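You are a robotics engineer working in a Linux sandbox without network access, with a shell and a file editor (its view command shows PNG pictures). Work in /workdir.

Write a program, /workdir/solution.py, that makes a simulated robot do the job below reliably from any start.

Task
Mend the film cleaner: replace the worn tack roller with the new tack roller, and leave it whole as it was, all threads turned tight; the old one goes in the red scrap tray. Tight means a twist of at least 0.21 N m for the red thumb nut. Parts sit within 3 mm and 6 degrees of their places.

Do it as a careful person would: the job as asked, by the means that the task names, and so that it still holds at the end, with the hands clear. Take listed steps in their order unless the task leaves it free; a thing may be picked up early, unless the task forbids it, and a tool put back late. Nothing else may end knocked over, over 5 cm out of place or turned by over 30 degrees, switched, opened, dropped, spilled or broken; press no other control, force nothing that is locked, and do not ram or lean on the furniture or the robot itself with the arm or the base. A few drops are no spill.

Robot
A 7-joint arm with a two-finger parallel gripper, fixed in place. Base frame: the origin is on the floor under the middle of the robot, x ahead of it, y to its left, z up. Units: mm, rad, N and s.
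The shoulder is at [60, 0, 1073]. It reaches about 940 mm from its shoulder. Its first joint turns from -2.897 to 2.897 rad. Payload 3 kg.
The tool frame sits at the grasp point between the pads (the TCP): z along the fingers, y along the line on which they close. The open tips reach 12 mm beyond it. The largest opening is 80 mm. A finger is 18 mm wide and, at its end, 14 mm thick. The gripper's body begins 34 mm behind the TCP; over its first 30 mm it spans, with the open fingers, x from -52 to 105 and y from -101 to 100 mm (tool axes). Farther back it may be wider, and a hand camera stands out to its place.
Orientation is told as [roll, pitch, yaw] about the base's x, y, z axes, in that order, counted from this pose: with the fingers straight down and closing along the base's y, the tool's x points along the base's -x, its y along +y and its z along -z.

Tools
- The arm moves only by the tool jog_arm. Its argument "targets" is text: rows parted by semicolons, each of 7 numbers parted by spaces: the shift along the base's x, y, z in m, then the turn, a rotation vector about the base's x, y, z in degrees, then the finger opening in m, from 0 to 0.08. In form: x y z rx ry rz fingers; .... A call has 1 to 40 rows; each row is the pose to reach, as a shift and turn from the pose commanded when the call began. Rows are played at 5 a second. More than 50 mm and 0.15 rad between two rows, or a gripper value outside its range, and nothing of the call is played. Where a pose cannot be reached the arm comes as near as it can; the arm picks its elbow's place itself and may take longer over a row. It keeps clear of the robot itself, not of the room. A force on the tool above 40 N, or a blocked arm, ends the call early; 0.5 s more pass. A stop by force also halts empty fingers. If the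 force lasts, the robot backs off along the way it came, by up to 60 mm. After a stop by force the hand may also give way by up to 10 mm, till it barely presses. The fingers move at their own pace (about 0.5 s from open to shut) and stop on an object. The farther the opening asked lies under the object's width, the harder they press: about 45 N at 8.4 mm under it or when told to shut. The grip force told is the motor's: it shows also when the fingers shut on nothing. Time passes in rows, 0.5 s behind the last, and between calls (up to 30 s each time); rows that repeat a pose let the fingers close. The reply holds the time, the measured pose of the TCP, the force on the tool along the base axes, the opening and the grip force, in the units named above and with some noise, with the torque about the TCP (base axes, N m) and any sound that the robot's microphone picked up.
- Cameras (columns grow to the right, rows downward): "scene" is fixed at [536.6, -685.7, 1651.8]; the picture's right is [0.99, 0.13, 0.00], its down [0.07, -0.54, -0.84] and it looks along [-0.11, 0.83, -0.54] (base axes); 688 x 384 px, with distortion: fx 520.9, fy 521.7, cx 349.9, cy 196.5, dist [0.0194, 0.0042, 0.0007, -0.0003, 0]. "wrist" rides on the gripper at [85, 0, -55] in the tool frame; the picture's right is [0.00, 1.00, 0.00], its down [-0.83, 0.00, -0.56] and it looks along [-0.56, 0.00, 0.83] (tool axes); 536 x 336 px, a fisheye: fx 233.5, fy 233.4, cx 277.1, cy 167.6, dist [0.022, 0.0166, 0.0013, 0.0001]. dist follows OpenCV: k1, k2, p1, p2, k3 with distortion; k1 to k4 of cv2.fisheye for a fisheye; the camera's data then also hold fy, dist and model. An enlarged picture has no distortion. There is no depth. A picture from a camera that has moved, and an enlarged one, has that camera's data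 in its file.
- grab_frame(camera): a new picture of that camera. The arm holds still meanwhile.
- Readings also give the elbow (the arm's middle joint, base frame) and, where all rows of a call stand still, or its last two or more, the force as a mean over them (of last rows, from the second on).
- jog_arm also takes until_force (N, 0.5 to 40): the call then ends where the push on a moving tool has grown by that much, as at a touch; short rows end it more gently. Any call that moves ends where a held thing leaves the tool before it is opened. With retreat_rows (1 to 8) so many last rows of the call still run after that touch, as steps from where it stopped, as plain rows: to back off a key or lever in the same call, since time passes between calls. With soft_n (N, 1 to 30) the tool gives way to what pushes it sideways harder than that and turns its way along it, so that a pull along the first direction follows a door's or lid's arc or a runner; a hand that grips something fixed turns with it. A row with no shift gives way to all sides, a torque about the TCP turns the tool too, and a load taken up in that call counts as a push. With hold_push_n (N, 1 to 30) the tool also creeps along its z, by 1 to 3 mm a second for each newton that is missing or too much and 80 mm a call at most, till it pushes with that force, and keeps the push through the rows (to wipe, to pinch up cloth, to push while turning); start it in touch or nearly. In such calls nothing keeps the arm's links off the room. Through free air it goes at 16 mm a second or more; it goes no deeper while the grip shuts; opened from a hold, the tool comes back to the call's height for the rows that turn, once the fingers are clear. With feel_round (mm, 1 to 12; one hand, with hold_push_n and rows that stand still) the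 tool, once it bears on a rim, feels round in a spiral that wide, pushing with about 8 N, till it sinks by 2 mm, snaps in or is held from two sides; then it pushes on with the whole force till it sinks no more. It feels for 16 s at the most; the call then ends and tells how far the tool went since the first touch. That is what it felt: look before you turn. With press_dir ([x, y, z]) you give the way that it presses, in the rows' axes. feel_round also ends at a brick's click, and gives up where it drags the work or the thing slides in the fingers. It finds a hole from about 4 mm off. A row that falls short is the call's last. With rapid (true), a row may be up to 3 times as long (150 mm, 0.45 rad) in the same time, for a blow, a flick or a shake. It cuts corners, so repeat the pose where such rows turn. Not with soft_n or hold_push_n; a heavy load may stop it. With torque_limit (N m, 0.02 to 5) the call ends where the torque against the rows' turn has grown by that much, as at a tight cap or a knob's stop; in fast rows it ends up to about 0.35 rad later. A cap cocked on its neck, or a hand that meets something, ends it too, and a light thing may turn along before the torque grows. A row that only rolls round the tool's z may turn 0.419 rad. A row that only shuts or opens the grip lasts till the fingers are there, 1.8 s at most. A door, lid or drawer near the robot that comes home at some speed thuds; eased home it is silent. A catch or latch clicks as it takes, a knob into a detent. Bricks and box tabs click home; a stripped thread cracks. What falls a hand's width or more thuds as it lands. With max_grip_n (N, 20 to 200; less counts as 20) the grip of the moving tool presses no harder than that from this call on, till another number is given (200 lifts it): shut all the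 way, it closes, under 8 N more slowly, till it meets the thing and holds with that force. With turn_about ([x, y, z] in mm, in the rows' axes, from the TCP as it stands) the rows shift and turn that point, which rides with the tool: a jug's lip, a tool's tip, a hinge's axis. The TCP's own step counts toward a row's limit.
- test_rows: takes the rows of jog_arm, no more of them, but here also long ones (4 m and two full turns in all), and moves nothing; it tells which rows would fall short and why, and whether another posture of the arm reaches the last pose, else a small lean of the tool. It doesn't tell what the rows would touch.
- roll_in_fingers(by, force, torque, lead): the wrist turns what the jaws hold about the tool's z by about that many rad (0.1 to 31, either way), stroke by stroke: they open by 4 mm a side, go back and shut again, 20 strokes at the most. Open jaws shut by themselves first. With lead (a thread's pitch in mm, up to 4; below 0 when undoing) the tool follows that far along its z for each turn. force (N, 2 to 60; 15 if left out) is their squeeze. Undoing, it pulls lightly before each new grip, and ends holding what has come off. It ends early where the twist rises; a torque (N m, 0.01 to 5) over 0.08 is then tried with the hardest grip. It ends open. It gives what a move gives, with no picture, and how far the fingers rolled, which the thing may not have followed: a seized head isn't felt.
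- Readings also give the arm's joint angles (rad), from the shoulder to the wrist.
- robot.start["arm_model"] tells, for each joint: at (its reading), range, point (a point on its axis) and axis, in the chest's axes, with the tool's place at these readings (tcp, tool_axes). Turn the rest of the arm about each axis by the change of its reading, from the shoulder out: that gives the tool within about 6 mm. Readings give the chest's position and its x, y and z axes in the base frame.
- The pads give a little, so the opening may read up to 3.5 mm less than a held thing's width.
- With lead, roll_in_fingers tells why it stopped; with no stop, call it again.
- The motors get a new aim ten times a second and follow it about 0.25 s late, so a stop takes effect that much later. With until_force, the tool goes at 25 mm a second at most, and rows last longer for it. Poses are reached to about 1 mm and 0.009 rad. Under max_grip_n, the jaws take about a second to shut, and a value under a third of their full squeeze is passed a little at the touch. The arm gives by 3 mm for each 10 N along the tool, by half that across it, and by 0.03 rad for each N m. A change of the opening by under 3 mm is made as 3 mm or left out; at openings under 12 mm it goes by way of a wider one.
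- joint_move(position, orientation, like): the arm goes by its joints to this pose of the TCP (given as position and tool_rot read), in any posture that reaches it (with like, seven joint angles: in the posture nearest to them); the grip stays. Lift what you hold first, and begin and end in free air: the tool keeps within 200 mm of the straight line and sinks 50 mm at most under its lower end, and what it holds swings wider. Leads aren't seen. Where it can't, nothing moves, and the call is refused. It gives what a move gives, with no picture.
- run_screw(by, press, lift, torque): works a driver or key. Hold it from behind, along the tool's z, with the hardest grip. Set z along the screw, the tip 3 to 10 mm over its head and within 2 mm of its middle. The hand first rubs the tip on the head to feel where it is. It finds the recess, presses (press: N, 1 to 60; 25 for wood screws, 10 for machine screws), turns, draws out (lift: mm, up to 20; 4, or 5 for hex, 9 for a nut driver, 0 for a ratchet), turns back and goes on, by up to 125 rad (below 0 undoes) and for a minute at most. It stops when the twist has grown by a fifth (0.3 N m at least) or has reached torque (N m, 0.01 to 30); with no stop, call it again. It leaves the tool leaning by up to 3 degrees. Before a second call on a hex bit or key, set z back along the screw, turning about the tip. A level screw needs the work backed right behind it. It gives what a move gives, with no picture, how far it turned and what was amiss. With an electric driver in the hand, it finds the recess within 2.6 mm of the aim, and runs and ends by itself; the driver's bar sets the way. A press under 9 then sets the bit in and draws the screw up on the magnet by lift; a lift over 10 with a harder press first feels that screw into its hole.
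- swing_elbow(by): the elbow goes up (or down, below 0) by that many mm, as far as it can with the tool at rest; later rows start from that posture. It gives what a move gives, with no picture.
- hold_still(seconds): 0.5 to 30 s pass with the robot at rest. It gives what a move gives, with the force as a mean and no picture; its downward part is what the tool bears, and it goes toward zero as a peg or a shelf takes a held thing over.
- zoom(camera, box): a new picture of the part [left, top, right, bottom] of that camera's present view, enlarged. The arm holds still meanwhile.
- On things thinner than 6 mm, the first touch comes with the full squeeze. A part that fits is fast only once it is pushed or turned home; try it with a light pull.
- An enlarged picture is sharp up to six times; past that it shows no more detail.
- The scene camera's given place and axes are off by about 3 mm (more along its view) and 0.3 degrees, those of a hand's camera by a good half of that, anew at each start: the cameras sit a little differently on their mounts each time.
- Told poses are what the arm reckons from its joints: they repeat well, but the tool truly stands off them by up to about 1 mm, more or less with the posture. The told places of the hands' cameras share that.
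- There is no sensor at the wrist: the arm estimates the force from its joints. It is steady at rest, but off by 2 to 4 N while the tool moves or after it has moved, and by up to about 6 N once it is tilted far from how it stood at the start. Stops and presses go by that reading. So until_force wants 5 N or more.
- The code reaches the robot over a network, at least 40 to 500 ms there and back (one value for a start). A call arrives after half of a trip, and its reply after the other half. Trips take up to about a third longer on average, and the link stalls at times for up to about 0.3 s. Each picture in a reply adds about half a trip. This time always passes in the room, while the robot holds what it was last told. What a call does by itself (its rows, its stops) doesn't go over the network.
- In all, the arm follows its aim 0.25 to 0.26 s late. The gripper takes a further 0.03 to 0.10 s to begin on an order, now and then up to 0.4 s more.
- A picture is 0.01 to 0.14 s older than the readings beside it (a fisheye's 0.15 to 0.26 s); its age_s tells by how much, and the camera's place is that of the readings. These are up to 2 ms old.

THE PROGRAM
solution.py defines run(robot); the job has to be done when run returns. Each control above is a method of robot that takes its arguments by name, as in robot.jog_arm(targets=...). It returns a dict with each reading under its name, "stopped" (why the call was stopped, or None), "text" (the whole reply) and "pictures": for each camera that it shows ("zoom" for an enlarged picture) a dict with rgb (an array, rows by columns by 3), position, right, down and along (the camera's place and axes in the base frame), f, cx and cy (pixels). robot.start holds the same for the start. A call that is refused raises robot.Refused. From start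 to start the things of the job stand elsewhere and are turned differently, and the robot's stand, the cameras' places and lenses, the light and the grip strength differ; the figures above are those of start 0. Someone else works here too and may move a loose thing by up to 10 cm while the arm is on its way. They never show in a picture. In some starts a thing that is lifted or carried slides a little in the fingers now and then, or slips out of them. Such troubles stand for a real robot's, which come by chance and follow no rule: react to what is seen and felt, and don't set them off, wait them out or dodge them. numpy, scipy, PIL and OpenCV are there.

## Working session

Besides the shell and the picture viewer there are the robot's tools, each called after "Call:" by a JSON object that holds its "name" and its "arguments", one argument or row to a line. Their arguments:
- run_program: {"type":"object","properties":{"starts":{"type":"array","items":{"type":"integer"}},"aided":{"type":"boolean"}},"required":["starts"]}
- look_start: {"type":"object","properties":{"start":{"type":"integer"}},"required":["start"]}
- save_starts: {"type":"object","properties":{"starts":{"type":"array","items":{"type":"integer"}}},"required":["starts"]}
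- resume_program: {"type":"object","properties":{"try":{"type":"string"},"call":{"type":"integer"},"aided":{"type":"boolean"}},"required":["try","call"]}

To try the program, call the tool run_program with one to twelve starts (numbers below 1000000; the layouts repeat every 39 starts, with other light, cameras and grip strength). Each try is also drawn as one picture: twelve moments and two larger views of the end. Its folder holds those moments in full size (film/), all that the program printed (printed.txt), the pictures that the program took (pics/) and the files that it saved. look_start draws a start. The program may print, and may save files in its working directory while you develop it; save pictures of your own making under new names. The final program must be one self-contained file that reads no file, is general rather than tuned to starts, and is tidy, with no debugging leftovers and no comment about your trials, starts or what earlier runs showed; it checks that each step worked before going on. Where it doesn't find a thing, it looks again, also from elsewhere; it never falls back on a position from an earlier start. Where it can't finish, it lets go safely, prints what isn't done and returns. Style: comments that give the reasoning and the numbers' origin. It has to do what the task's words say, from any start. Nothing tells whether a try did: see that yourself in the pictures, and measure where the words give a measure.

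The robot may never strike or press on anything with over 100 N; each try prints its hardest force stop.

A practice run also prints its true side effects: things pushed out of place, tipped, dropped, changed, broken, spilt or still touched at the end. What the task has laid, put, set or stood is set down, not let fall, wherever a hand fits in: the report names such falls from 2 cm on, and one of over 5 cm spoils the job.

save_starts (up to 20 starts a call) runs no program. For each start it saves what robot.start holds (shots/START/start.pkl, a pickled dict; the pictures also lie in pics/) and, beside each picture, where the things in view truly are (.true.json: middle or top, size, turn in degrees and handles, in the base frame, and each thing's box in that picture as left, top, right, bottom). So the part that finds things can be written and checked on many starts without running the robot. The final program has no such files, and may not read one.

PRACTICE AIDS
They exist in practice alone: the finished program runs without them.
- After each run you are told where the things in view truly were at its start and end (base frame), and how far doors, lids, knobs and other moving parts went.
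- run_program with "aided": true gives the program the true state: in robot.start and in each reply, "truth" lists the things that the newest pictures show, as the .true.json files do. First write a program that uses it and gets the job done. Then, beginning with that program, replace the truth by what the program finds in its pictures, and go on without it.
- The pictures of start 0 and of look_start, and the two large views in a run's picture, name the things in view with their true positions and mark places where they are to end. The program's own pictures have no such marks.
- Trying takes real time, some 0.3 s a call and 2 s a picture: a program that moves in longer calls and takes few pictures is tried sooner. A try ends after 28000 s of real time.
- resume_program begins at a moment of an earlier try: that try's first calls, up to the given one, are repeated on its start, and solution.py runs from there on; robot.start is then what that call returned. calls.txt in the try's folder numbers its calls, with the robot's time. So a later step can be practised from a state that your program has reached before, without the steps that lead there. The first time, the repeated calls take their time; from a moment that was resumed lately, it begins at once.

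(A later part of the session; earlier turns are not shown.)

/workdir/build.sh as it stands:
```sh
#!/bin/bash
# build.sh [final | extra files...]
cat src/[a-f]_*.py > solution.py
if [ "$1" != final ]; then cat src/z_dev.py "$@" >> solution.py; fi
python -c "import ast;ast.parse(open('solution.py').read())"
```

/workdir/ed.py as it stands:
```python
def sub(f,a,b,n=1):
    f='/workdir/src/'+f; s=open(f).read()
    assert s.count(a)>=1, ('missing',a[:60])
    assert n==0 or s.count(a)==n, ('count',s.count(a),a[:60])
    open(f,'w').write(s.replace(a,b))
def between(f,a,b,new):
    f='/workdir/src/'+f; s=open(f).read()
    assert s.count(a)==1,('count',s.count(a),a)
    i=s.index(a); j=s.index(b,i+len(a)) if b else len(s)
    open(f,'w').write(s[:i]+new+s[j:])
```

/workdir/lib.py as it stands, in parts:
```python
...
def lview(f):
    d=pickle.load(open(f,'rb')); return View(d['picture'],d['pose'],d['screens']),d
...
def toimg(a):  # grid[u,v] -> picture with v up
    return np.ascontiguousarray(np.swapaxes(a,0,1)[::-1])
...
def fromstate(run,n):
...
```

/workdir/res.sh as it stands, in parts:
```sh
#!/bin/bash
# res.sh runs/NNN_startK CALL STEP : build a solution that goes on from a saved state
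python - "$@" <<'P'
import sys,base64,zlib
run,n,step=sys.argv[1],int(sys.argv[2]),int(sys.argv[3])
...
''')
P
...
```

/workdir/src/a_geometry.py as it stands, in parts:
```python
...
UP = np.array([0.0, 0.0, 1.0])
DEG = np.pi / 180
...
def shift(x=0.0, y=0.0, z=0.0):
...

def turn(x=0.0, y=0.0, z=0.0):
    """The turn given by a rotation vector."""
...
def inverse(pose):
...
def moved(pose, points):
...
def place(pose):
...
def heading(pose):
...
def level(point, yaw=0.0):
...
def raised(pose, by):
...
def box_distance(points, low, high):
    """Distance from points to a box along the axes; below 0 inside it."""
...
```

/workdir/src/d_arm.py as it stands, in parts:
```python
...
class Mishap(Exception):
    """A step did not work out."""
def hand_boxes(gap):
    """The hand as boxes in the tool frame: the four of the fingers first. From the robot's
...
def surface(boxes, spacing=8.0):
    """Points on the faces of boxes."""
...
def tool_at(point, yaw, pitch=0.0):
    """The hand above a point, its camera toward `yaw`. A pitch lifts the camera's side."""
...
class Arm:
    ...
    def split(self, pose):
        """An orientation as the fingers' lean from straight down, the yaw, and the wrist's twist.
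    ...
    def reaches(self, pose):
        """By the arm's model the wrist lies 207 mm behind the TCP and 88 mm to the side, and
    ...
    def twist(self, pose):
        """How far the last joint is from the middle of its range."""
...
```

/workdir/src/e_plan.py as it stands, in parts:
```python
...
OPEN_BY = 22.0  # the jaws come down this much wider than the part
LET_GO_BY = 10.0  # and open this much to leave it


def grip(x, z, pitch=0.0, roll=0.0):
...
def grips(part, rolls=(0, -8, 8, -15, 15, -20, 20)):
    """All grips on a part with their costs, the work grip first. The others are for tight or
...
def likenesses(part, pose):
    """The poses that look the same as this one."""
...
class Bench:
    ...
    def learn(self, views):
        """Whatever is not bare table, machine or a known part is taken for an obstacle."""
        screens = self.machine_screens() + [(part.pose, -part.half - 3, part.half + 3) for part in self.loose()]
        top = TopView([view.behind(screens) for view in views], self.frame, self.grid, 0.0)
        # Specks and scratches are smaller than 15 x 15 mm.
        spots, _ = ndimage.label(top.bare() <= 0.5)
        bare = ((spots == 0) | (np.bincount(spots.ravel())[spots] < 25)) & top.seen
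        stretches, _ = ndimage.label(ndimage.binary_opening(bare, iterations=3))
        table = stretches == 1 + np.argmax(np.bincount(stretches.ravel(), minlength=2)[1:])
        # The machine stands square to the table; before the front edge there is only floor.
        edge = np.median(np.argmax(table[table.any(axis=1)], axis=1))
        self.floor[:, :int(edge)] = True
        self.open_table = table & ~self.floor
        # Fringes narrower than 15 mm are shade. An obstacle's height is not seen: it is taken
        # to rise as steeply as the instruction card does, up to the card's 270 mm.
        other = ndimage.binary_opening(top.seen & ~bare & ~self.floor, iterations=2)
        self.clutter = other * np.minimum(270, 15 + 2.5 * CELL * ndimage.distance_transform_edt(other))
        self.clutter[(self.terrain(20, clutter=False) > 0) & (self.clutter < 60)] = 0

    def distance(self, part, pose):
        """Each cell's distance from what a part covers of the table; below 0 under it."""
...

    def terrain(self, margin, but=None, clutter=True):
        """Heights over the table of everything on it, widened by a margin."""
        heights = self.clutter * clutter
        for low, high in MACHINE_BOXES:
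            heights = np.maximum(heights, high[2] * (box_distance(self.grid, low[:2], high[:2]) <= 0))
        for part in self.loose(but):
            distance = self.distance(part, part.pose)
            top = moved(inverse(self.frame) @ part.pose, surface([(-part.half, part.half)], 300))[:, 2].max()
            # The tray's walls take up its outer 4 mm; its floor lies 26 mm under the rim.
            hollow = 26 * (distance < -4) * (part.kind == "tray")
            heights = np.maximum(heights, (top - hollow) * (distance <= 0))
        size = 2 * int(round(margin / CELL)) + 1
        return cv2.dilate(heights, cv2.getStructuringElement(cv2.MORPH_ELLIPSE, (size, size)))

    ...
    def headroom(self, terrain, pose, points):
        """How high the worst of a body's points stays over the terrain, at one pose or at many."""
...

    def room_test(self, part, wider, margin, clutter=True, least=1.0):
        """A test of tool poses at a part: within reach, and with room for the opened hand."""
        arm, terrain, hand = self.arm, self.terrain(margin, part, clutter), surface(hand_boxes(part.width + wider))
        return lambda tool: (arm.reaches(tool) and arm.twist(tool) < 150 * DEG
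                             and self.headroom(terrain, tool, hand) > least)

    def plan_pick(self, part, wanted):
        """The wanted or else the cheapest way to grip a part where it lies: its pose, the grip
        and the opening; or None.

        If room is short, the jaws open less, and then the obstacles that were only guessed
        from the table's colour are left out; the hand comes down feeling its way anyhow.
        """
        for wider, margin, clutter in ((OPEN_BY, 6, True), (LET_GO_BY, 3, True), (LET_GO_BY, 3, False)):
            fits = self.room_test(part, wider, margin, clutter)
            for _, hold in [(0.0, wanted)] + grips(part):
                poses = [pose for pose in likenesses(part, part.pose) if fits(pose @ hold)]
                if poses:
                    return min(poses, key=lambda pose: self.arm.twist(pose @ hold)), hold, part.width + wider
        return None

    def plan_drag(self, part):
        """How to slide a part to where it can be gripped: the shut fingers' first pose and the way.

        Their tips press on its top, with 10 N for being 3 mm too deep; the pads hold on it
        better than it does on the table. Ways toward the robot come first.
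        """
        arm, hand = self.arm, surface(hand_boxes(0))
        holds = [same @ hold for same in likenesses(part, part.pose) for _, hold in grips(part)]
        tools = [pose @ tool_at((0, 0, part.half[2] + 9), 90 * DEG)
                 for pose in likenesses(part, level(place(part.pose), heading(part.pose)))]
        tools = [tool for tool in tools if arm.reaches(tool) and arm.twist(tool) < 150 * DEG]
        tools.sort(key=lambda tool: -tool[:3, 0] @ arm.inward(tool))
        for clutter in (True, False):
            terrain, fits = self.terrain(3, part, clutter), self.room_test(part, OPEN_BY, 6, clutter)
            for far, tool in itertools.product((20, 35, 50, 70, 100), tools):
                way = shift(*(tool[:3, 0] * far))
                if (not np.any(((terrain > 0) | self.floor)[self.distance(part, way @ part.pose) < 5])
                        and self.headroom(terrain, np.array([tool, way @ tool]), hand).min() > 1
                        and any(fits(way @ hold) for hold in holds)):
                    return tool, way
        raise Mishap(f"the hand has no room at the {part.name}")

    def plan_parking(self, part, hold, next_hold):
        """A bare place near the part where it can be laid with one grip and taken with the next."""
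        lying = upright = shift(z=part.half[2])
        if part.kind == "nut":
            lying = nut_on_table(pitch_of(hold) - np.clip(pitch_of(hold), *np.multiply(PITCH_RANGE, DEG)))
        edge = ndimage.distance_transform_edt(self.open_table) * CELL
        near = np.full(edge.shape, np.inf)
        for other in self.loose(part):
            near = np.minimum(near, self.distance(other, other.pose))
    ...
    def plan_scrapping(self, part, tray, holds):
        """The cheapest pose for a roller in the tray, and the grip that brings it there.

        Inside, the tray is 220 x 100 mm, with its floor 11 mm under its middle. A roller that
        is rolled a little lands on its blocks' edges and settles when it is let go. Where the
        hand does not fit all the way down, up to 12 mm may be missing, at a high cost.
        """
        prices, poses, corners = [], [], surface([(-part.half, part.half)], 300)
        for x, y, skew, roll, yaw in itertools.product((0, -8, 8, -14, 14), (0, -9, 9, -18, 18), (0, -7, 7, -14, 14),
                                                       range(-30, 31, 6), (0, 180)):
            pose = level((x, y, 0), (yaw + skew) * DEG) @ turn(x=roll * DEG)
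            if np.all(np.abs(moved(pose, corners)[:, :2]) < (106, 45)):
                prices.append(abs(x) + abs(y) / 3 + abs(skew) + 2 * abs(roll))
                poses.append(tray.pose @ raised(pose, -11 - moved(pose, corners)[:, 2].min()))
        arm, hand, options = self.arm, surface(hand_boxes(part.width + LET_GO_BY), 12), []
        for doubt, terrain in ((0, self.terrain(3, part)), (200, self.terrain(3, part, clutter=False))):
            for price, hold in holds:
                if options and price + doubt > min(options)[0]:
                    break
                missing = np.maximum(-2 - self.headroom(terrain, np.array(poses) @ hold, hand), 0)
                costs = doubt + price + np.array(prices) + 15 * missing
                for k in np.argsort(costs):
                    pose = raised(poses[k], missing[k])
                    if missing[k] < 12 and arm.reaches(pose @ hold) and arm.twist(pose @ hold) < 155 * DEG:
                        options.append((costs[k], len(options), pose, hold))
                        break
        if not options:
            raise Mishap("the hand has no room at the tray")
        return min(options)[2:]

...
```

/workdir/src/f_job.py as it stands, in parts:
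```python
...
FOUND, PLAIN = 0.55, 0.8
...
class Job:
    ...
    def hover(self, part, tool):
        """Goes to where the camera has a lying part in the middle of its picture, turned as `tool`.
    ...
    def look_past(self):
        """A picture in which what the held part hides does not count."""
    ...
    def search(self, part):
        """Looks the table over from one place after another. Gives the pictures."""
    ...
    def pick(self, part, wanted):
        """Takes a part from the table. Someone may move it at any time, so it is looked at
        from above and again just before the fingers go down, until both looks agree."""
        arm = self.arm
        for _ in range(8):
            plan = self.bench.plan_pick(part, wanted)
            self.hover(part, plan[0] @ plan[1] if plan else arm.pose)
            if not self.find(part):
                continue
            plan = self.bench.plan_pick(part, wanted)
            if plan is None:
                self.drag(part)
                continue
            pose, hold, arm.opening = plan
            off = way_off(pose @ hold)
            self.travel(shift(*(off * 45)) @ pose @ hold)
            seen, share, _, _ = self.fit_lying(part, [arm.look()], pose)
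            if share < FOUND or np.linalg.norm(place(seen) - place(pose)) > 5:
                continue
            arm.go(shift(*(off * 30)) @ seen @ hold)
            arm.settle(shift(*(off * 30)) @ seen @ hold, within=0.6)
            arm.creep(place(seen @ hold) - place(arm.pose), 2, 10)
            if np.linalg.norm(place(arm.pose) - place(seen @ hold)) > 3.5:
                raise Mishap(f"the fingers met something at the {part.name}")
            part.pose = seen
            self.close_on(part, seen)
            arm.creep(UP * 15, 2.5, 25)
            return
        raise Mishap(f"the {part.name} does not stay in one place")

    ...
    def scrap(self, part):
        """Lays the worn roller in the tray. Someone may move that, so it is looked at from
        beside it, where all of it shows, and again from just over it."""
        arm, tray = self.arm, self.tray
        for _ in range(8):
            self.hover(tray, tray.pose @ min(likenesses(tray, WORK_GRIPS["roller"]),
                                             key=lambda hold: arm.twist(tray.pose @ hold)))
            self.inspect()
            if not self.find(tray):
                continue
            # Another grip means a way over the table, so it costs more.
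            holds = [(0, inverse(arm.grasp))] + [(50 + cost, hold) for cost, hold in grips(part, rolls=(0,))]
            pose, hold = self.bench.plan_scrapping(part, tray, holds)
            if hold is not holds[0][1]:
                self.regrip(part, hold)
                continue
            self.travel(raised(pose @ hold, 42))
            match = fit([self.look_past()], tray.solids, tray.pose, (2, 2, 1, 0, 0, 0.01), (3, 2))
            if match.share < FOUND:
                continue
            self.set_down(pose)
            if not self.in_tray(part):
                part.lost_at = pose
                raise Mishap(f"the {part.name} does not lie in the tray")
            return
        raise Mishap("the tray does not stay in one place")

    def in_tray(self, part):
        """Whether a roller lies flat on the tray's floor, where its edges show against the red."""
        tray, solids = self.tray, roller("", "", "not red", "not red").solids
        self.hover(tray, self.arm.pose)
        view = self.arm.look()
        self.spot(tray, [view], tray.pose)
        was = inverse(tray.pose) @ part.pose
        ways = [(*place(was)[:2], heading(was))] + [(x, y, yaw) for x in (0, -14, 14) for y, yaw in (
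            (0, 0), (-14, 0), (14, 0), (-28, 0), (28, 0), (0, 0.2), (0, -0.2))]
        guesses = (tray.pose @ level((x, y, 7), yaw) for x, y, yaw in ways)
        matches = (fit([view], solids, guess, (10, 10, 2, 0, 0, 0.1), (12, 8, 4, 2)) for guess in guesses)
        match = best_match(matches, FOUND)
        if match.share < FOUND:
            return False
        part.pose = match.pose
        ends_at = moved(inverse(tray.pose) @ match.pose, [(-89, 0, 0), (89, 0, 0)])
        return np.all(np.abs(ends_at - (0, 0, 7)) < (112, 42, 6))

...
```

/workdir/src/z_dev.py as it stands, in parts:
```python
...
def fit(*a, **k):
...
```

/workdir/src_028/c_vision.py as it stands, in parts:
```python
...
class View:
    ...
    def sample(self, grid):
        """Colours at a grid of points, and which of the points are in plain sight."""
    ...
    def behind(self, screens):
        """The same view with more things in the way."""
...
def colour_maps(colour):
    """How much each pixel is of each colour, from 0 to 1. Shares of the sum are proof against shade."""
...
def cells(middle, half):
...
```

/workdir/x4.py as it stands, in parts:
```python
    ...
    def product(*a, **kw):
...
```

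View /workdir/pics/v.png

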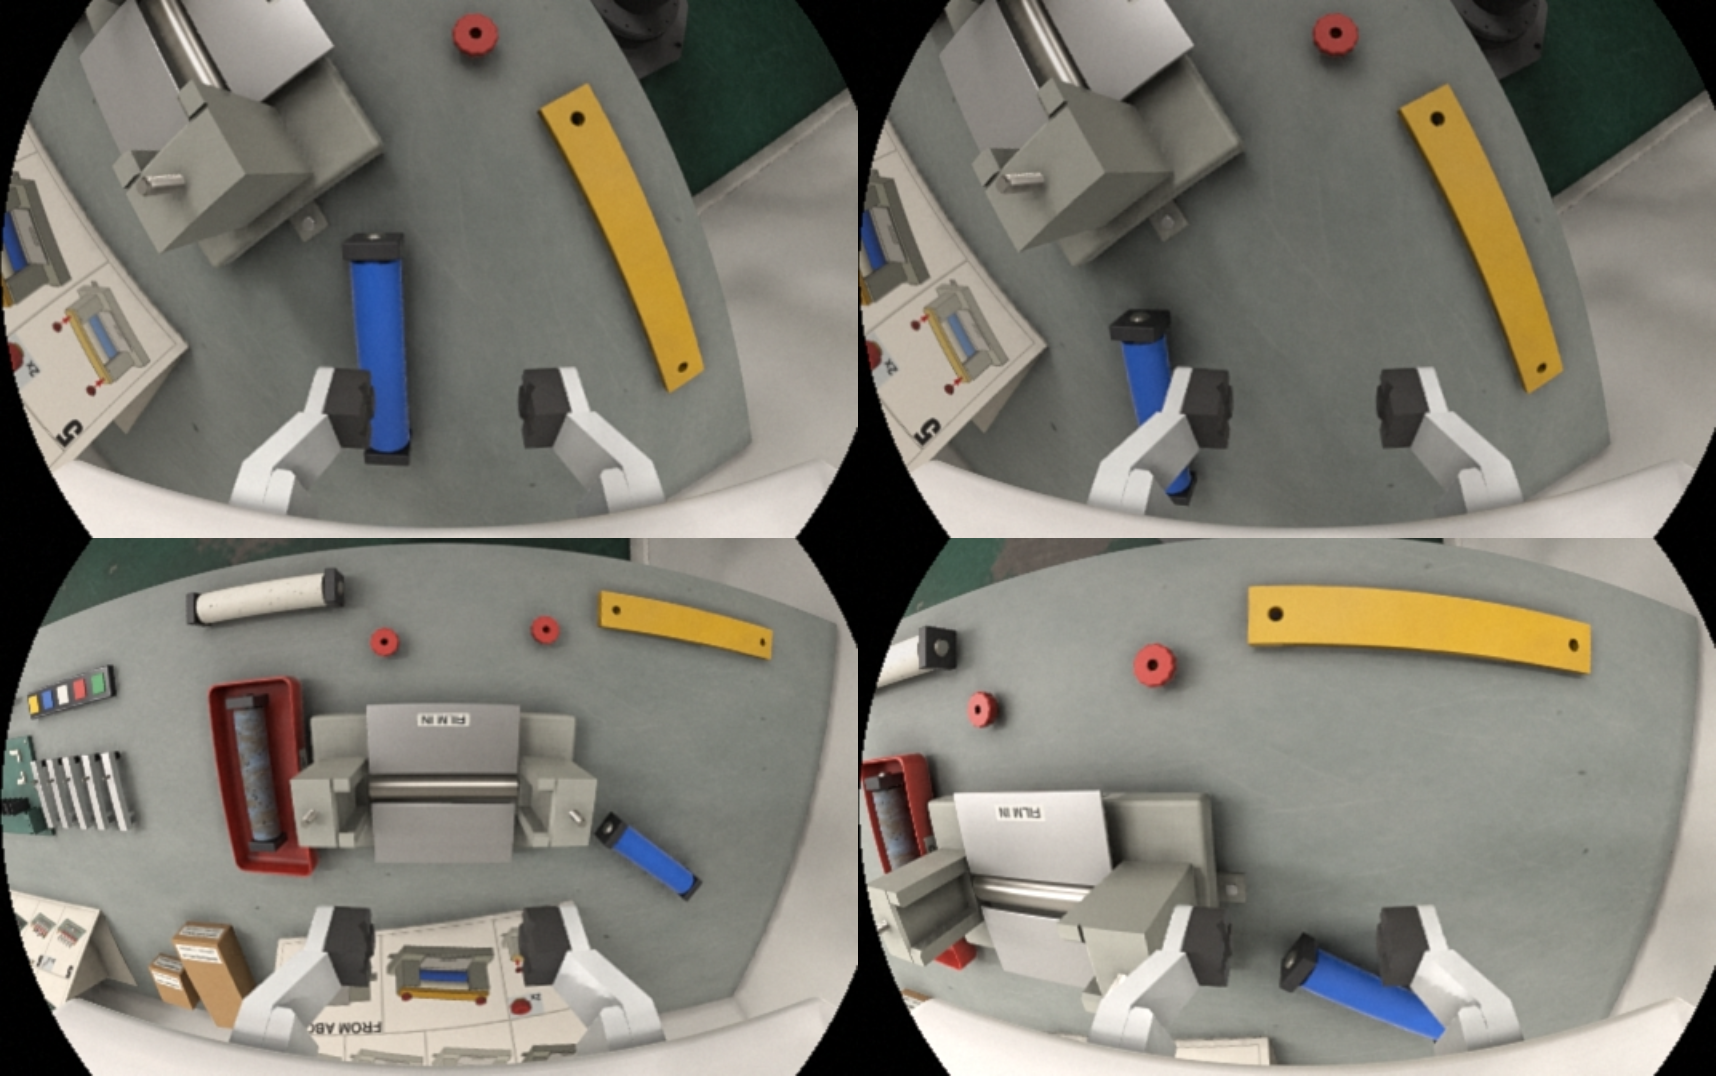

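```bash
cd /workdir && rm -rf src_033 && cp -r src src_033 && cat ed.py && cat x4.py && cat > p5.py <<'E'
from ed import *
between('src/e_plan.py', '    def plan_drag(self, part):', '    def plan_parking(', '''    def plan_drag(self, part):
        """How to slide a part to where it can be gripped: the shut fingers' first pose and the way.

        Their tips press on its top, with 10 N for being 3 mm too deep; the pads hold on it
        better than it does on the table. Upright fingers on its middle do that best. A far
        part is pressed near its end, with the hand leaning back: 30 degrees add 80 mm of reach.
        """
        arm, hand, tools = self.arm, surface(hand_boxes(0)), []
        top, inward = level(place(part.pose) + UP * part.half[2], heading(part.pose)), arm.inward(part.pose)
        for lean, end, yaw in itertools.product((0, 10, 20, 30), (0, -1, 1), range(0, 360, 30)):
            tool = turn(*np.cross(UP, inward) * lean * DEG) @ tool_at((0, 0, 0), heading(top) + yaw * DEG)
            tips = moved(tool, surface(hand_boxes(0)[:2], 3))
            touch = tips[tips[:, 2] < tips[:, 2].min() + 1].mean(axis=0)
            tools.append(shift(*(moved(top, (end * max(part.half[0] - 15, 0), 0, -3)) - touch)) @ tool)
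        tools = [tool for tool in tools if arm.reaches(raised(tool, 20)) and arm.reaches(tool)
                 and arm.twist(tool) < 150 * DEG]
        holds = [same @ hold for same in likenesses(part, part.pose) for _, hold in grips(part)]
        for clutter in (True, False):
            terrain, fits = self.terrain(3, part, clutter), self.room_test(part, OPEN_BY, 6, clutter)
            ways = [shift(*moved(turn(z=aside * DEG), inward * far))
                    for far in (25, 45, 70, 100) for aside in (0, -30, 30, -60, 60, -90, 90, -135, 135, 180)]
            ways = [way for way in ways
                    if not np.any(((terrain > 0) | self.floor)[self.distance(part, way @ part.pose) < 5])
                    and any(fits(way @ hold) for hold in holds)]
            for tool, way in itertools.product(tools, ways):
                if arm.reaches(way @ tool) and self.headroom(terrain, np.array([tool, way @ tool]), hand).min() > 1:
                    return tool, way
        raise Mishap(f"the hand has no room at the {part.name}")

''')
sub('src/f_job.py', '''            match = fit([self.look_past()], tray.solids, tray.pose, (2, 2, 1, 0, 0, 0.01), (3, 2))
            if match.share < FOUND:
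                continue
''', '''            if not self.over_tray():
                continue
''')
sub('src/f_job.py', '''    def in_tray(self, part):''', '''    def over_tray(self):
        """Whether the tray is still under the hand. From so close the held roller hides most of
        its outline, so this goes by its colour: red within its rim, and none around it."""
        half = self.tray.half
        grid = cells((0, 0), half[:2] + 30)
        rim = moved(self.tray.pose, np.dstack([grid, np.full(grid.shape[:2], half[2])]))
        colour, seen = self.look_past().sample(rim)
        outside = box_distance(grid, -half[:2], half[:2])
        wrong = (colour_maps(colour)["red"] > 0.5) != (outside < 0)
        return wrong[seen & (np.abs(outside) > 6)].mean() < 0.1

    def in_tray(self, part):''')
E
python p5.py && cat > m19.py <<'E'
# over-tray check on saved views: true place and shifted guesses
from lib import *
for run in sorted(glob.glob('runs/029_*')+glob.glob('runs/033_*')+glob.glob('runs/026_*')):
    L=open(run+'/log.txt').read().split('\n')
    idx=[i for i,l in enumerate(L) if 'plan_scrapping' in l and 'route' in L[i+1]]
    if not idx: continue
    i=idx[0]; n0=int(re.search(r'#(\d+)',L[i])[1])
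    m=re.search(r'spot scrap tray True \((\S+) (\S+) (\S+)\|r(\S+) p(\S+) y(\S+)\)',[l for l in L[:i] if 'spot scrap tray True' in l][-1]); x=[float(a) for a in m.groups()]
    f=[f for f in sorted(glob.glob(run+'/v0*.pkl')) if int(f[-8:-4])>n0][0]
    v,d=lview(f); j=fromstate(run,int(sorted(glob.glob(run+'/state*.pkl'))[0][-8:-4]))
    if not d['held']: continue
    P=shift(*x[:3]); P[:3,:3]=Rotation.from_euler('xyz',x[3:],degrees=True).as_matrix(); P=d['frame']@P
    w=v.behind([(d['tool']@d['grasp'],-j.worn.half-2,j.worn.half+2)]); out=[]
    for s in ((0,0),(40,0),(-40,0),(0,25),(0,-25),(70,0),(-70,0)):
        half=j.tray.half; grid=cells((0,0),half[:2]+30)
        colour,seen=w.sample(moved(P@shift(*s,0),np.dstack([grid,np.full(grid.shape[:2],15)])))
        o=box_distance(grid,-half[:2],half[:2]); wrong=(colour_maps(colour)['red']>.5)!=(o<0)
        out.append(wrong[seen&(abs(o)>6)].mean())
        if s==(0,0): ns=(seen&(abs(o)>6)).sum()
    print(run[5:],ns,np.round(out,3)*100)
E
python m19.py
```

```text
def sub(f,a,b,n=1):
    f='/workdir/src/'+f; s=open(f).read()
    assert s.count(a)>=1, ('missing',a[:60])
    assert n==0 or s.count(a)==n, ('count',s.count(a),a[:60])
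    open(f,'w').write(s.replace(a,b))
def between(f,a,b,new):
    f='/workdir/src/'+f; s=open(f).read()
    assert s.count(a)==1,('count',s.count(a),a)
    i=s.index(a); j=s.index(b,i+len(a)) if b else len(s)
    open(f,'w').write(s[:i]+new+s[j:])

# force a drag before the first pick of each part; contact kind by start
_pp = Bench.plan_pick; _dragged = set(); _kind = {}
def _plan(b, part, wanted):
    return None if part.name not in _dragged else _pp(b, part, wanted)
Bench.plan_pick = _plan
_dr = Job.drag
def _drag(j, part):
    _dragged.add(part.name); k = (int(abs(j.arm.robot.start['position'][0]) * 10) + len(_dragged)) % 3
    prod = itertools.product
    def product(*a, **kw):
        if len(a) == 3 and a[1] == (20, 35, 50, 70, 100, 140): a = (a[0][k:k + 1], (50, 35), a[2])
        return prod(*a, **kw)
    itertools.product = product
    try: _dr(j, part); L('DRAGGED', part.name, 'kind', k, 'want', uv(part.pose))
    except Mishap as e: L('NODRAG', part.name, k, e)
    finally: itertools.product = prod
Job.drag = _dragTraceback (most recent call last):
  File "/workdir/p5.py", line 2, in <module>
    between('src/e_plan.py', '    def plan_drag(self, part):', '    def plan_parking(', '''    def plan_drag(self, part):
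    ~~~~~~~^^^^^^^^^^^^^^^^^^^^^^^^^^^^^^^^^^^^^^^^^^^^^^^^^^^^^^^^^^^^^^^^^^^^^^^^^^^^^^^^^^^^^^^^^^^^^^^^^^^^^^^^^^^^^^
            """How to slide a part to where it can be gripped: the shut fingers' first pose and the way.
            ^^^^^^^^^^^^^^^^^^^^^^^^^^^^^^^^^^^^^^^^^^^^^^^^^^^^^^^^^^^^^^^^^^^^^^^^^^^^^^^^^^^^^^^^^^^^
    ...<26 lines>...
    
    
    ''')
    ^^^^
  File "/workdir/ed.py", line 7, in between
    f='/workdir/src/'+f; s=open(f).read()
                           ~~~~^^^
FileNotFoundError: [Errno 2] No such file or directory: '/workdir/src/src/e_plan.py'
python3.13: can't open file '/workdir/m19.py': [Errno 2] No such file or directory
```

```bash
cd /workdir && sed -i "s#'src/#'#" p5.py && python p5.py && cat > m19.py <<'E'
# over-tray check on saved views: true place and shifted guesses
from lib import *
for run in sorted(glob.glob('runs/029_*')+glob.glob('runs/033_*')+glob.glob('runs/026_*')):
    L=open(run+'/log.txt').read().split('\n')
    idx=[i for i,l in enumerate(L) if 'plan_scrapping' in l and 'route' in L[i+1]]
    if not idx: continue
    i=idx[0]; n0=int(re.search(r'#(\d+)',L[i])[1])
    m=re.search(r'spot scrap tray True \((\S+) (\S+) (\S+)\|r(\S+) p(\S+) y(\S+)\)',[l for l in L[:i] if 'spot scrap tray True' in l][-1]); x=[float(a) for a in m.groups()]
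    f=[f for f in sorted(glob.glob(run+'/v0*.pkl')) if int(f[-8:-4])>n0][0]
    v,d=lview(f); j=fromstate(run,int(sorted(glob.glob(run+'/state*.pkl'))[0][-8:-4]))
    if not d['held']: continue
    P=shift(*x[:3]); P[:3,:3]=Rotation.from_euler('xyz',x[3:],degrees=True).as_matrix(); P=d['frame']@P
    w=v.behind([(d['tool']@d['grasp'],-j.worn.half-2,j.worn.half+2)]); out=[]
    for s in ((0,0),(40,0),(-40,0),(0,25),(0,-25),(70,0),(-70,0)):
        half=j.tray.half; grid=cells((0,0),half[:2]+30)
        colour,seen=w.sample(moved(P@shift(*s,0),np.dstack([grid,np.full(grid.shape[:2],15)])))
        o=box_distance(grid,-half[:2],half[:2]); wrong=(colour_maps(colour)['red']>.5)!=(o<0)
        out.append(wrong[seen&(abs(o)>6)].mean())
        if s==(0,0): ns=(seen&(abs(o)>6)).sum()
    print(run[5:],ns,np.round(out,3)*100)
E
python m19.py; cat > m20.py <<'E'
from lib import *
import time
j=fromstate('runs/033_start300',176)
j.new.pose=j.frame@level((-272.5,101.5,18),148.7*DEG)
t=time.time(); tool,way=j.bench.plan_drag(j.new); print(time.time()-t); print(inverse(j.frame)@tool, moved(inverse(j.frame),place(way))-moved(inverse(j.frame),(0,0,0)))
E
python m20.py
```

```text
026_start17 1087 [ 0.   2.9  7.7 29.6 38.2  2.9  9.8]
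026_start2 962 [ 0.   0.5  7.  37.  34.6  0.5  8.9]
026_start23 1016 [ 0.   0.8  7.5 32.8 34.   0.8  9.6]
026_start26 971 [ 0.   7.5  0.  36.8 40.   9.6  0. ]
026_start27 1095 [ 2.3  2.1  3.  59.  13.3  5.8  9.2]
026_start31 915 [ 0.   0.   0.  30.9 27.2  6.2  3. ]
026_start37 821 [ 0.   0.   0.8 46.1 25.5  0.4  2.1]
026_start38 1035 [ 0.   2.5  7.3 35.5 31.3  2.5  9.4]
026_start4 954 [ 0.   0.1  6.9 37.  35.4  0.1  8.8]
026_start52 951 [ 0.   0.1  7.8 38.4 36.6  0.1  9.5]
026_start7 946 [ 0.   0.   7.8 35.4 39.9  0.  10. ]
026_start76 820 [ 0.   0.   0.6 39.8 30.3  0.1  3.2]
029_start120 1072 [ 0.   0.2  6.3 49.8 21.7  0.2  8.4]
029_start122 1107 [ 0.   0.   6.9 23.5 45.1  0.   8.8]
029_start123 964 [ 0.   0.   6.8 36.8 34.8  0.   8.7]
029_start126 962 [ 0.   0.1  8.  36.8 35.2  0.1  9.9]
029_start127 1047 [ 0.   7.6  2.2 37.  28.8  9.8  2.2]
029_start129 1008 [ 0.   7.3  1.3 35.7 33.5  9.3  1.3]
029_start131 1076 [ 0.   8.6  2.5 31.9 39.6  9.8  2.5]
029_start132 965 [ 0.   6.9  0.7 37.7 28.5  8.7  0.7]
029_start136 1035 [ 0.   7.7  1.2 36.6 31.8  9.9  1.2]
029_start137 1065 [ 0.   2.2  7.8 35.9 31.3  2.2 10.1]
029_start138 1030 [ 0.   0.2  6.5 50.3 24.1  0.2  8.3]
029_start141 1008 [ 0.   0.   5.8 45.2 25.   0.   7.4]
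033_start300 1404 [ 0.  30.  20.4 19.7 22.7 20.1 24.5]
033_start301 1066 [ 0.   0.   7.1 28.  47.1  0.   9. ]
033_start302 927 [ 0.   0.   7.9 40.6 35.9  0.  10.1]
033_start303 843 [ 0.   0.   6.5 35.8 38.8  0.   8.2]
033_start304 934 [ 0.   0.  11.9 26.  27.2  0.  15.1]
033_start305 927 [ 0.   0.   7.7 36.3 36.7  0.   9.5]
033_start306 1049 [ 0.   7.7  2.4 35.4 29.5  9.8  2.4]
033_start307 1037 [ 0.   1.6  7.5 36.  28.1  1.6  9.6]
033_start308 1015 [ 0.   7.   1.3 36.8 29.5  8.9  1.3]
033_start309 1034 [ 0.   7.8  2.  35.  33.7 10.   2. ]
033_start310 808 [ 0.   0.   1.1 41.8 24.   0.   4.3]
033_start311 996 [ 0.   0.   6.5 25.9 49.3  0.   8.3]Traceback (most recent call last):
  File "/workdir/m20.py", line 5, in <module>
    t=time.time(); tool,way=j.bench.plan_drag(j.new); print(time.time()-t); print(inverse(j.frame)@tool, moved(inverse(j.frame),place(way))-moved(inverse(j.frame),(0,0,0)))
                            ~~~~~~~~~~~~~~~~~^^^^^^^
  File "<string>", line 887, in plan_drag
lib.Mishap: the hand has no room at the new tack roller
```

```bash
cd /workdir && cat > m20.py <<'E'
from lib import *
import time
j=fromstate('runs/033_start300',176); self=j.bench; part=j.new
j.new.pose=j.frame@level((-272.5,101.5,18),148.7*DEG)
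arm, hand, tools = self.arm, surface(hand_boxes(0)), []
top, inward = level(place(part.pose) + UP * part.half[2], heading(part.pose)), arm.inward(part.pose)
terrain=self.terrain(3,part,True)
for lean, end, yaw in itertools.product((0, 10, 20, 30), (0, -1, 1), range(0, 360, 30)):
    tool = turn(*np.cross(UP, inward) * lean * DEG) @ tool_at((0, 0, 0), heading(top) + yaw * DEG)
    tips = moved(tool, surface(hand_boxes(0)[:2], 3))
    touch = tips[tips[:, 2] < tips[:, 2].min() + 1].mean(axis=0)
    tool=shift(*(moved(top, (end * max(part.half[0] - 15, 0), 0, -3)) - touch)) @ tool
    if arm.reaches(tool): print(lean,end,yaw,'twist %.0f'%(arm.twist(tool)/DEG),'head %.0f'%self.headroom(terrain,tool,hand))
holds = [same @ hold for same in likenesses(part, part.pose) for _, hold in grips(part)]
for clutter in (True,False):
  terrain, fits = self.terrain(3, part, clutter), self.room_test(part, OPEN_BY, 6, clutter)
  for far in (25,45,70,100,140):
    row=[]
    for aside in (0, -30, 30, -60, 60, -90, 90):
        way=shift(*moved(turn(z=aside * DEG), inward * far))
        row.append(('X' if np.any(((terrain > 0) | self.floor)[self.distance(part, way @ part.pose) < 5]) else '.')+str(sum(fits(way@h) for h in holds)))
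    print(clutter,far,row)
E
python m20.py
```

```text
20 -1 120 twist 65 head -85
20 -1 150 twist 34 head -7
20 -1 300 twist 115 head -85
20 -1 330 twist 146 head -7
30 -1 0 twist 176 head -11
30 -1 30 twist 155 head 26
30 -1 60 twist 125 head -40
30 -1 90 twist 95 head -109
30 -1 120 twist 65 head -95
30 -1 150 twist 34 head -22
30 -1 180 twist 4 head -99
30 -1 210 twist 25 head -77
30 -1 240 twist 55 head -25
30 -1 270 twist 85 head -109
30 -1 300 twist 115 head -95
30 -1 330 twist 146 head -22
True 25 ['X0', 'X0', 'X0', 'X0', 'X0', 'X0', 'X0']
True 45 ['X0', 'X2', 'X0', 'X3', 'X0', 'X1', 'X0']
True 70 ['X1', '.0', 'X0', '.0', 'X0', '.0', 'X0']
True 100 ['X0', 'X0', 'X0', 'X11', 'X0', '.0', 'X0']
True 140 ['X0', 'X47', 'X0', 'X1', 'X0', 'X0', 'X0']
False 25 ['.0', '.0', '.0', '.0', '.0', '.0', '.0']
False 45 ['.0', '.2', '.0', '.4', 'X0', '.1', '.0']
False 70 ['X1', '.10', 'X0', '.7', 'X0', '.1', 'X0']
False 100 ['.9', '.22', 'X0', '.17', 'X0', '.1', 'X0']
False 140 ['X20', '.47', 'X0', '.27', 'X0', '.0', '.0']
```

```bash
cd /workdir && cat > m21.py <<'E'
from lib import *
import time
j=fromstate('runs/033_start300',176); self=j.bench; part=j.new
j.new.pose=j.frame@level((-272.5,101.5,18),148.7*DEG)
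arm, hand, tools = self.arm, surface(hand_boxes(0)), []
top, inward = level(place(part.pose) + UP * part.half[2], heading(part.pose)), arm.inward(part.pose)
terrain=self.terrain(3,part,False); R=[]
for lean, side, x, yaw in itertools.product((15,20,25,30,35,40), (-40,-20,0,20,40), (-83,-70,-55), range(0, 360, 10)):
    tool = turn(*np.cross(UP, moved(turn(z=side*DEG),inward)) * lean * DEG) @ tool_at((0, 0, 0), heading(j.frame) + yaw * DEG)
    tips = moved(tool, surface(hand_boxes(0)[:2], 3))
    touch = tips[tips[:, 2] < tips[:, 2].min() + 1].mean(axis=0)
    tool=shift(*(moved(top, (x, 0, -3)) - touch)) @ tool
    if arm.reaches(tool) and arm.twist(tool)<160*DEG:
        h=self.headroom(terrain,tool,hand)
        if h>0: R.append((lean,side,x,yaw,int(arm.twist(tool)/DEG),int(h)))
print(len(R))
for r in R[:70]: print(r,end=' ')
im=toimg(np.clip(self.terrain(0,None,True)*2,0,255).astype(np.uint8)); cv2.imwrite('pics/v.png',cv2.resize(im,None,fx=2.5,fy=2.5,interpolation=cv2.INTER_NEAREST))
E
python m21.py
```

```text
199
(20, -20, -83, 10, 37, 32) (20, -20, -83, 120, 147, 1) (20, -20, -83, 130, 157, 5) (20, -20, -83, 180, 152, 32) (20, -20, -83, 190, 142, 32) (20, 0, -83, 180, 153, 32) (25, -40, -83, 20, 47, 32) (25, -40, -83, 30, 57, 32) (25, -40, -83, 120, 147, 32) (25, -40, -83, 130, 157, 32) (25, -40, -83, 180, 152, 32) (25, -40, -83, 190, 142, 32) (25, -40, -83, 200, 132, 32) (25, -40, -83, 300, 32, 13) (25, -20, -83, 130, 157, 1) (25, -20, -83, 180, 152, 32) (25, -20, -83, 190, 142, 32) (25, -20, -70, 10, 36, 32) (25, -20, -70, 20, 46, 32) (25, -20, -70, 30, 56, 32) (25, -20, -70, 40, 66, 27) (25, -20, -70, 130, 156, 5) (25, -20, -70, 180, 153, 32) (25, -20, -70, 190, 143, 32) (25, 0, -83, 180, 153, 23) (25, 0, -70, 10, 36, 32) (25, 0, -70, 180, 153, 32) (25, 0, -70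, 190, 143, 32) (25, 0, -55, 110, 135, 9) (30, -40, -83, 20, 47, 32) (30, -40, -83, 30, 57, 28) (30, -40, -83, 120, 147, 21) (30, -40, -83, 130, 157, 32) (30, -40, -83, 180, 152, 29) (30, -40, -83, 190, 142, 32) (30, -40, -83, 200, 132, 32) (30, -40, -83, 210, 122, 28) (30, -40, -83, 300, 32, 11) (30, -40, -70, 20, 46, 32) (30, -40, -70, 30, 56, 32) (30, -40, -70, 40, 66, 32) (30, -40, -70, 50, 76, 32) (30, -40, -70, 110, 136, 3) (30, -40, -70, 120, 146, 32) (30, -40, -70, 130, 156, 32) (30, -40, -70, 180, 153, 29) (30, -40, -70, 190, 143, 32) (30, -40, -70, 200, 133, 32) (30, -40, -70, 210, 123, 32) (30, -40, -70, 220, 113, 32) (30, -40, -70, 230, 103, 32) (30, -40, -70, 290, 43, 3) (30, -40, -70, 300, 33, 17) (30, -40, -70, 310, 23, 25) (30, -20, -83, 180, 152, 29) (30, -20, -83, 190, 142, 29) (30, -20, -70, 20, 46, 29) (30, -20, -70, 30, 56, 27) (30, -20, -70, 40, 66, 21) (30, -20, -70, 130, 156, 2) (30, -20, -70, 180, 153, 29) (30, -20, -70, 190, 143, 29) (30, -20, -70, 200, 133, 29) (30, -20, -55, 10, 35, 29) (30, -20, -55, 20, 46, 29) (30, -20, -55, 30, 55, 32) (30, -20, -55, 40, 65, 32) (30, -20, -55, 50, 75, 28) (30, -20, -55, 60, 85, 32) (30, -20, -55, 120, 146, 32) 
```

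View /workdir/pics/v.png

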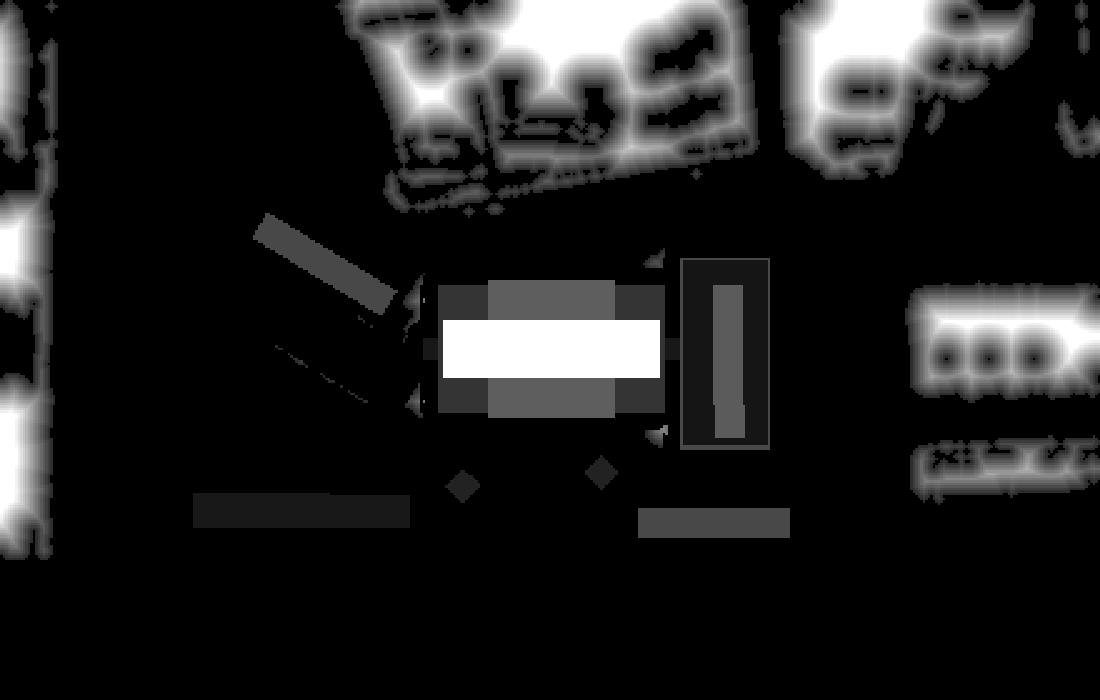

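```bash
cd /workdir && cat > p6.py <<'E'
from ed import *
between('e_plan.py', '    def plan_drag(self, part):', '    def plan_parking(', '''    def plan_drag(self, part):
        """How to slide a part to where it can be gripped: the shut fingers' first pose and the way.

        Their tips press on its top, with 10 N for being 3 mm too deep; the pads hold on it
        better than it does on the table. Upright fingers on its middle do that best. A far
        part is pressed near its end, with the hand leaning back: 30 degrees add 80 mm of reach.
        """
        arm, hand, tips, tools = self.arm, surface(hand_boxes(0)), surface(hand_boxes(0)[:2], 3), []
        top, inward = level(place(part.pose) + UP * part.half[2], heading(part.pose)), arm.inward(part.pose)
        leans = [(0, 0), *itertools.product((12, 22, 30, 38), (0, -25, 25, -50, 50))]
        for (lean, aside), end, yaw in itertools.product(leans, (0, -1, 1), range(0, 360, 15)):
            axis = moved(turn(z=aside * DEG), np.cross(UP, inward))
            tool = turn(*axis * lean * DEG) @ tool_at((0, 0, 0), heading(top) + yaw * DEG)
            points = moved(tool, tips)
            touch = points[points[:, 2] < points[:, 2].min() + 1].mean(axis=0)
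            tools.append(shift(*(moved(top, (end * (part.half[0] - 15), 0, -3)) - touch)) @ tool)
        tools = [tool for tool in tools if arm.reaches(tool) and arm.twist(tool) < 150 * DEG]
        holds = [same @ hold for same in likenesses(part, part.pose) for _, hold in grips(part)]
        shifts = [shift(*moved(turn(z=aside * DEG), inward * far))
                  for far in (25, 45, 70, 100, 140) for aside in (0, -30, 30, -60, 60, -90, 90, -135, 135, 180)]
        for doubt in (0, SPECK, 300):
            terrain, fits = self.terrain(3, part, doubt), self.room_test(part, OPEN_BY, 6, min(doubt, SPECK))
            ways = [way for way in shifts
                    if not np.any(((terrain > 0) | self.floor)[self.distance(part, way @ part.pose) < 5])
                    and any(fits(way @ hold) for hold in holds)]
            for tool in (tool for tool in tools if self.headroom(terrain, tool, hand) > 1):
                for way in ways:
                    if arm.reaches(way @ tool) and self.headroom(terrain, way @ tool, hand) > 1:
                        return tool, way
        raise Mishap(f"the hand has no room at the {part.name}")

''')
sub('e_plan.py','''LET_GO_BY = 10.0  # and open this much to leave it
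''','''LET_GO_BY = 10.0  # and open this much to leave it
SPECK = 60.0  # an obstacle that is guessed to be lower than this may be only a shadow
''')
sub('e_plan.py','''        self.clutter[(self.terrain(20, clutter=False) > 0) & (self.clutter < 60)] = 0''','''        self.clutter[(self.terrain(20, doubt=300) > 0) & (self.clutter < SPECK)] = 0''')
sub('e_plan.py','''    def terrain(self, margin, but=None, clutter=True):
        """Heights over the table of everything on it, widened by a margin."""
        heights = self.clutter * clutter
''','''    def terrain(self, margin, but=None, doubt=0):
        """Heights over the table of everything on it, widened by a margin. The heights that
        are only guessed are lowered by `doubt`."""
        heights = np.maximum(self.clutter - doubt, 0)
''')
sub('e_plan.py','''    def room_test(self, part, wider, margin, clutter=True, least=1.0):''','''    def room_test(self, part, wider, margin, doubt=0, least=1.0):''')
sub('e_plan.py','''self.terrain(margin, part, clutter), surface(hand_boxes(part.width + wider))''','''self.terrain(margin, part, doubt), surface(hand_boxes(part.width + wider))''')
sub('e_plan.py','''        If room is short, the jaws open less, and then the obstacles that were only guessed
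        from the table's colour are left out; the hand comes down feeling its way anyhow.
        """
        for wider, margin, clutter in ((OPEN_BY, 6, True), (LET_GO_BY, 3, True), (LET_GO_BY, 3, False)):
            fits = self.room_test(part, wider, margin, clutter)''','''        If room is short, the jaws open less, and then what may be only a shadow is left out;
        the hand comes down feeling its way anyhow.
        """
        for wider, margin, doubt in ((OPEN_BY, 6, 0), (LET_GO_BY, 3, 0), (LET_GO_BY, 3, SPECK)):
            fits = self.room_test(part, wider, margin, doubt)''')
sub('e_plan.py','''        for doubt, terrain in ((0, self.terrain(3, part)), (200, self.terrain(3, part, clutter=False))):
            for price, hold in holds:''','''        for doubt in (0, SPECK, 300):
            terrain = self.terrain(3, part, doubt)
            for price, hold in holds:''')
sub('f_job.py','''        for _ in range(8):
            self.hover(tray, tray.pose @ min(''','''        for tries in range(8):
            self.hover(tray, tray.pose @ min(''')
sub('f_job.py','''            if not self.over_tray():
                continue
''','''            if not self.over_tray() and tries < 4:  # by then the looks from beside it outweigh this one
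                continue
''')
sub('f_job.py','''.mean() < 0.1''','''.mean() < 0.04''')
E
python p6.py && grep -n "clutter" src/*.py && cat > m20.py <<'E'
from lib import *
import time
j=fromstate('runs/033_start300',176)
j.new.pose=j.frame@level((-272.5,101.5,18),148.7*DEG)
t=time.time(); tool,way=j.bench.plan_drag(j.new); print(time.time()-t); print(inverse(j.frame)@tool, moved(inverse(j.frame),place(way))-moved(inverse(j.frame),(0,0,0)))
E
python m20.py; nproc
```

```text
src/e_plan.py:70:        self.clutter = np.zeros(self.grid.shape[:2])  # heights of what is neither machine nor part
src/e_plan.py:97:        self.clutter = other * np.minimum(270, 15 + 2.5 * CELL * ndimage.distance_transform_edt(other))
src/e_plan.py:98:        self.clutter[(self.terrain(20, doubt=300) > 0) & (self.clutter < SPECK)] = 0
src/e_plan.py:108:        heights = np.maximum(self.clutter - doubt, 0)
src/f_job.py:142:        taken = bench.floor | (bench.clutter > 0)
src/z_dev.py:64:             parts=[(p.pose, p.seat, p.lost_at, j.seats.get(p)) for p in j.parts], bench={k: v for k, v in vars(j.bench).items() if k in ('clutter', 'open_table', 'floor')})
2.1091690063476562
[[  -0.97   -0.24    0.02 -205.64]
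 [  -0.22    0.9     0.37   72.35]
 [  -0.11    0.36   -0.93   50.16]
 [   0.      0.      0.      1.  ]] [ -6.7 -44.5   0. ]
2
```

```bash
cd /workdir && cat > p7.py <<'E'
from ed import *
sub('e_plan.py','''        for doubt in (0, SPECK, 300):
            terrain = self.terrain(3, part, doubt)
            for price, hold in holds:
                if options and price + doubt > min(options)[0]:''','''        for doubt, risk in ((0, 0), (SPECK, 200), (300, 300)):
            terrain = self.terrain(3, part, doubt)
            for price, hold in holds:
                if options and price + risk > min(options)[0]:''')
sub('e_plan.py','costs = doubt + price +','costs = risk + price +')
E
python p7.py; cat > x5.py <<'E'

_steps2 = Job.steps
Job.steps = lambda j: _steps2(j)[:1]
E
./res.sh runs/033_start300 176 5 x5.py; sed -n 186,194p runs/033_start300/calls.txt | cut -c1-100
```

```text
186 749.8 s jog_arm
187 751.0 s hold_still
188 751.2 s grab_frame
189 756.7 s jog_arm
190 757.9 s hold_still
191 758.2 s grab_frame
192 761.6 s jog_arm
193 766.2 s jog_arm
194 767.4 s hold_still
```

Call:
{"name": "resume_program", "arguments": {
  "try": "033_start300",
  "call": 191,
  "aided": true
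}}

```text
start 300: the program ran to its end; ended at 2363 s after 450 calls; force stops 0; side effects: none; picture: runs/034_start300/film.png
truly, at the start (base frame, mm): new tack roller middle [362.0, 753.0, 758.0], turned 103.0 degrees; white adhesive roll middle [541.0, 562.0, 837.0], turned -45.0 degrees; yellow bridge bar middle [541.0, 562.0, 862.0], turned -45.0 degrees; red thumb nut middle [462.0, 641.0, 877.0], turned -45.0 degrees; red thumb nut middle [620.0, 483.0, 877.0], turned -45.0 degrees; worn tack roller middle [541.0, 562.0, 801.0], turned -45.0 degrees; red scrap tray top [684.0, 412.0, 747.0], turned -135.0 degrees
truly, at the end (base frame, mm): new tack roller middle [423.0, 816.0, 758.0], turned 98.0 degrees; white adhesive roll middle [530.0, 276.0, 758.0], turned -45.0 degrees; yellow bridge bar middle [191.0, 637.0, 746.0], turned -45.0 degrees; red thumb nut middle [350.0, 521.0, 749.0], turned -12.0 degrees; red thumb nut middle [478.0, 414.0, 749.0], turned 0.0 degrees; worn tack roller middle [681.0, 403.0, 765.0], turned -134.0 degrees; red scrap tray top [684.0, 412.0, 747.0], turned -135.0 degrees; red scrap tray middle [685.0, 412.0, 759.0], turned -135.0 degrees
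Trying again: the new tack roller does not stay in one place.
Trying again: the new tack roller does not stay in one place.
Trying again: the new tack roller does not stay in one place.
Trying again: the new tack roller does not stay in one place.
Trying again: the new tack roller does not stay in one place.
Trying again: the new tack roller does not stay in one place.
Trying again: the new tack roller does not stay in one place.
Trying again: the new tack roller does not stay in one place.
Stopped: the new tack roller could not be brought to its place. Not done: put in the new tack roller.
```

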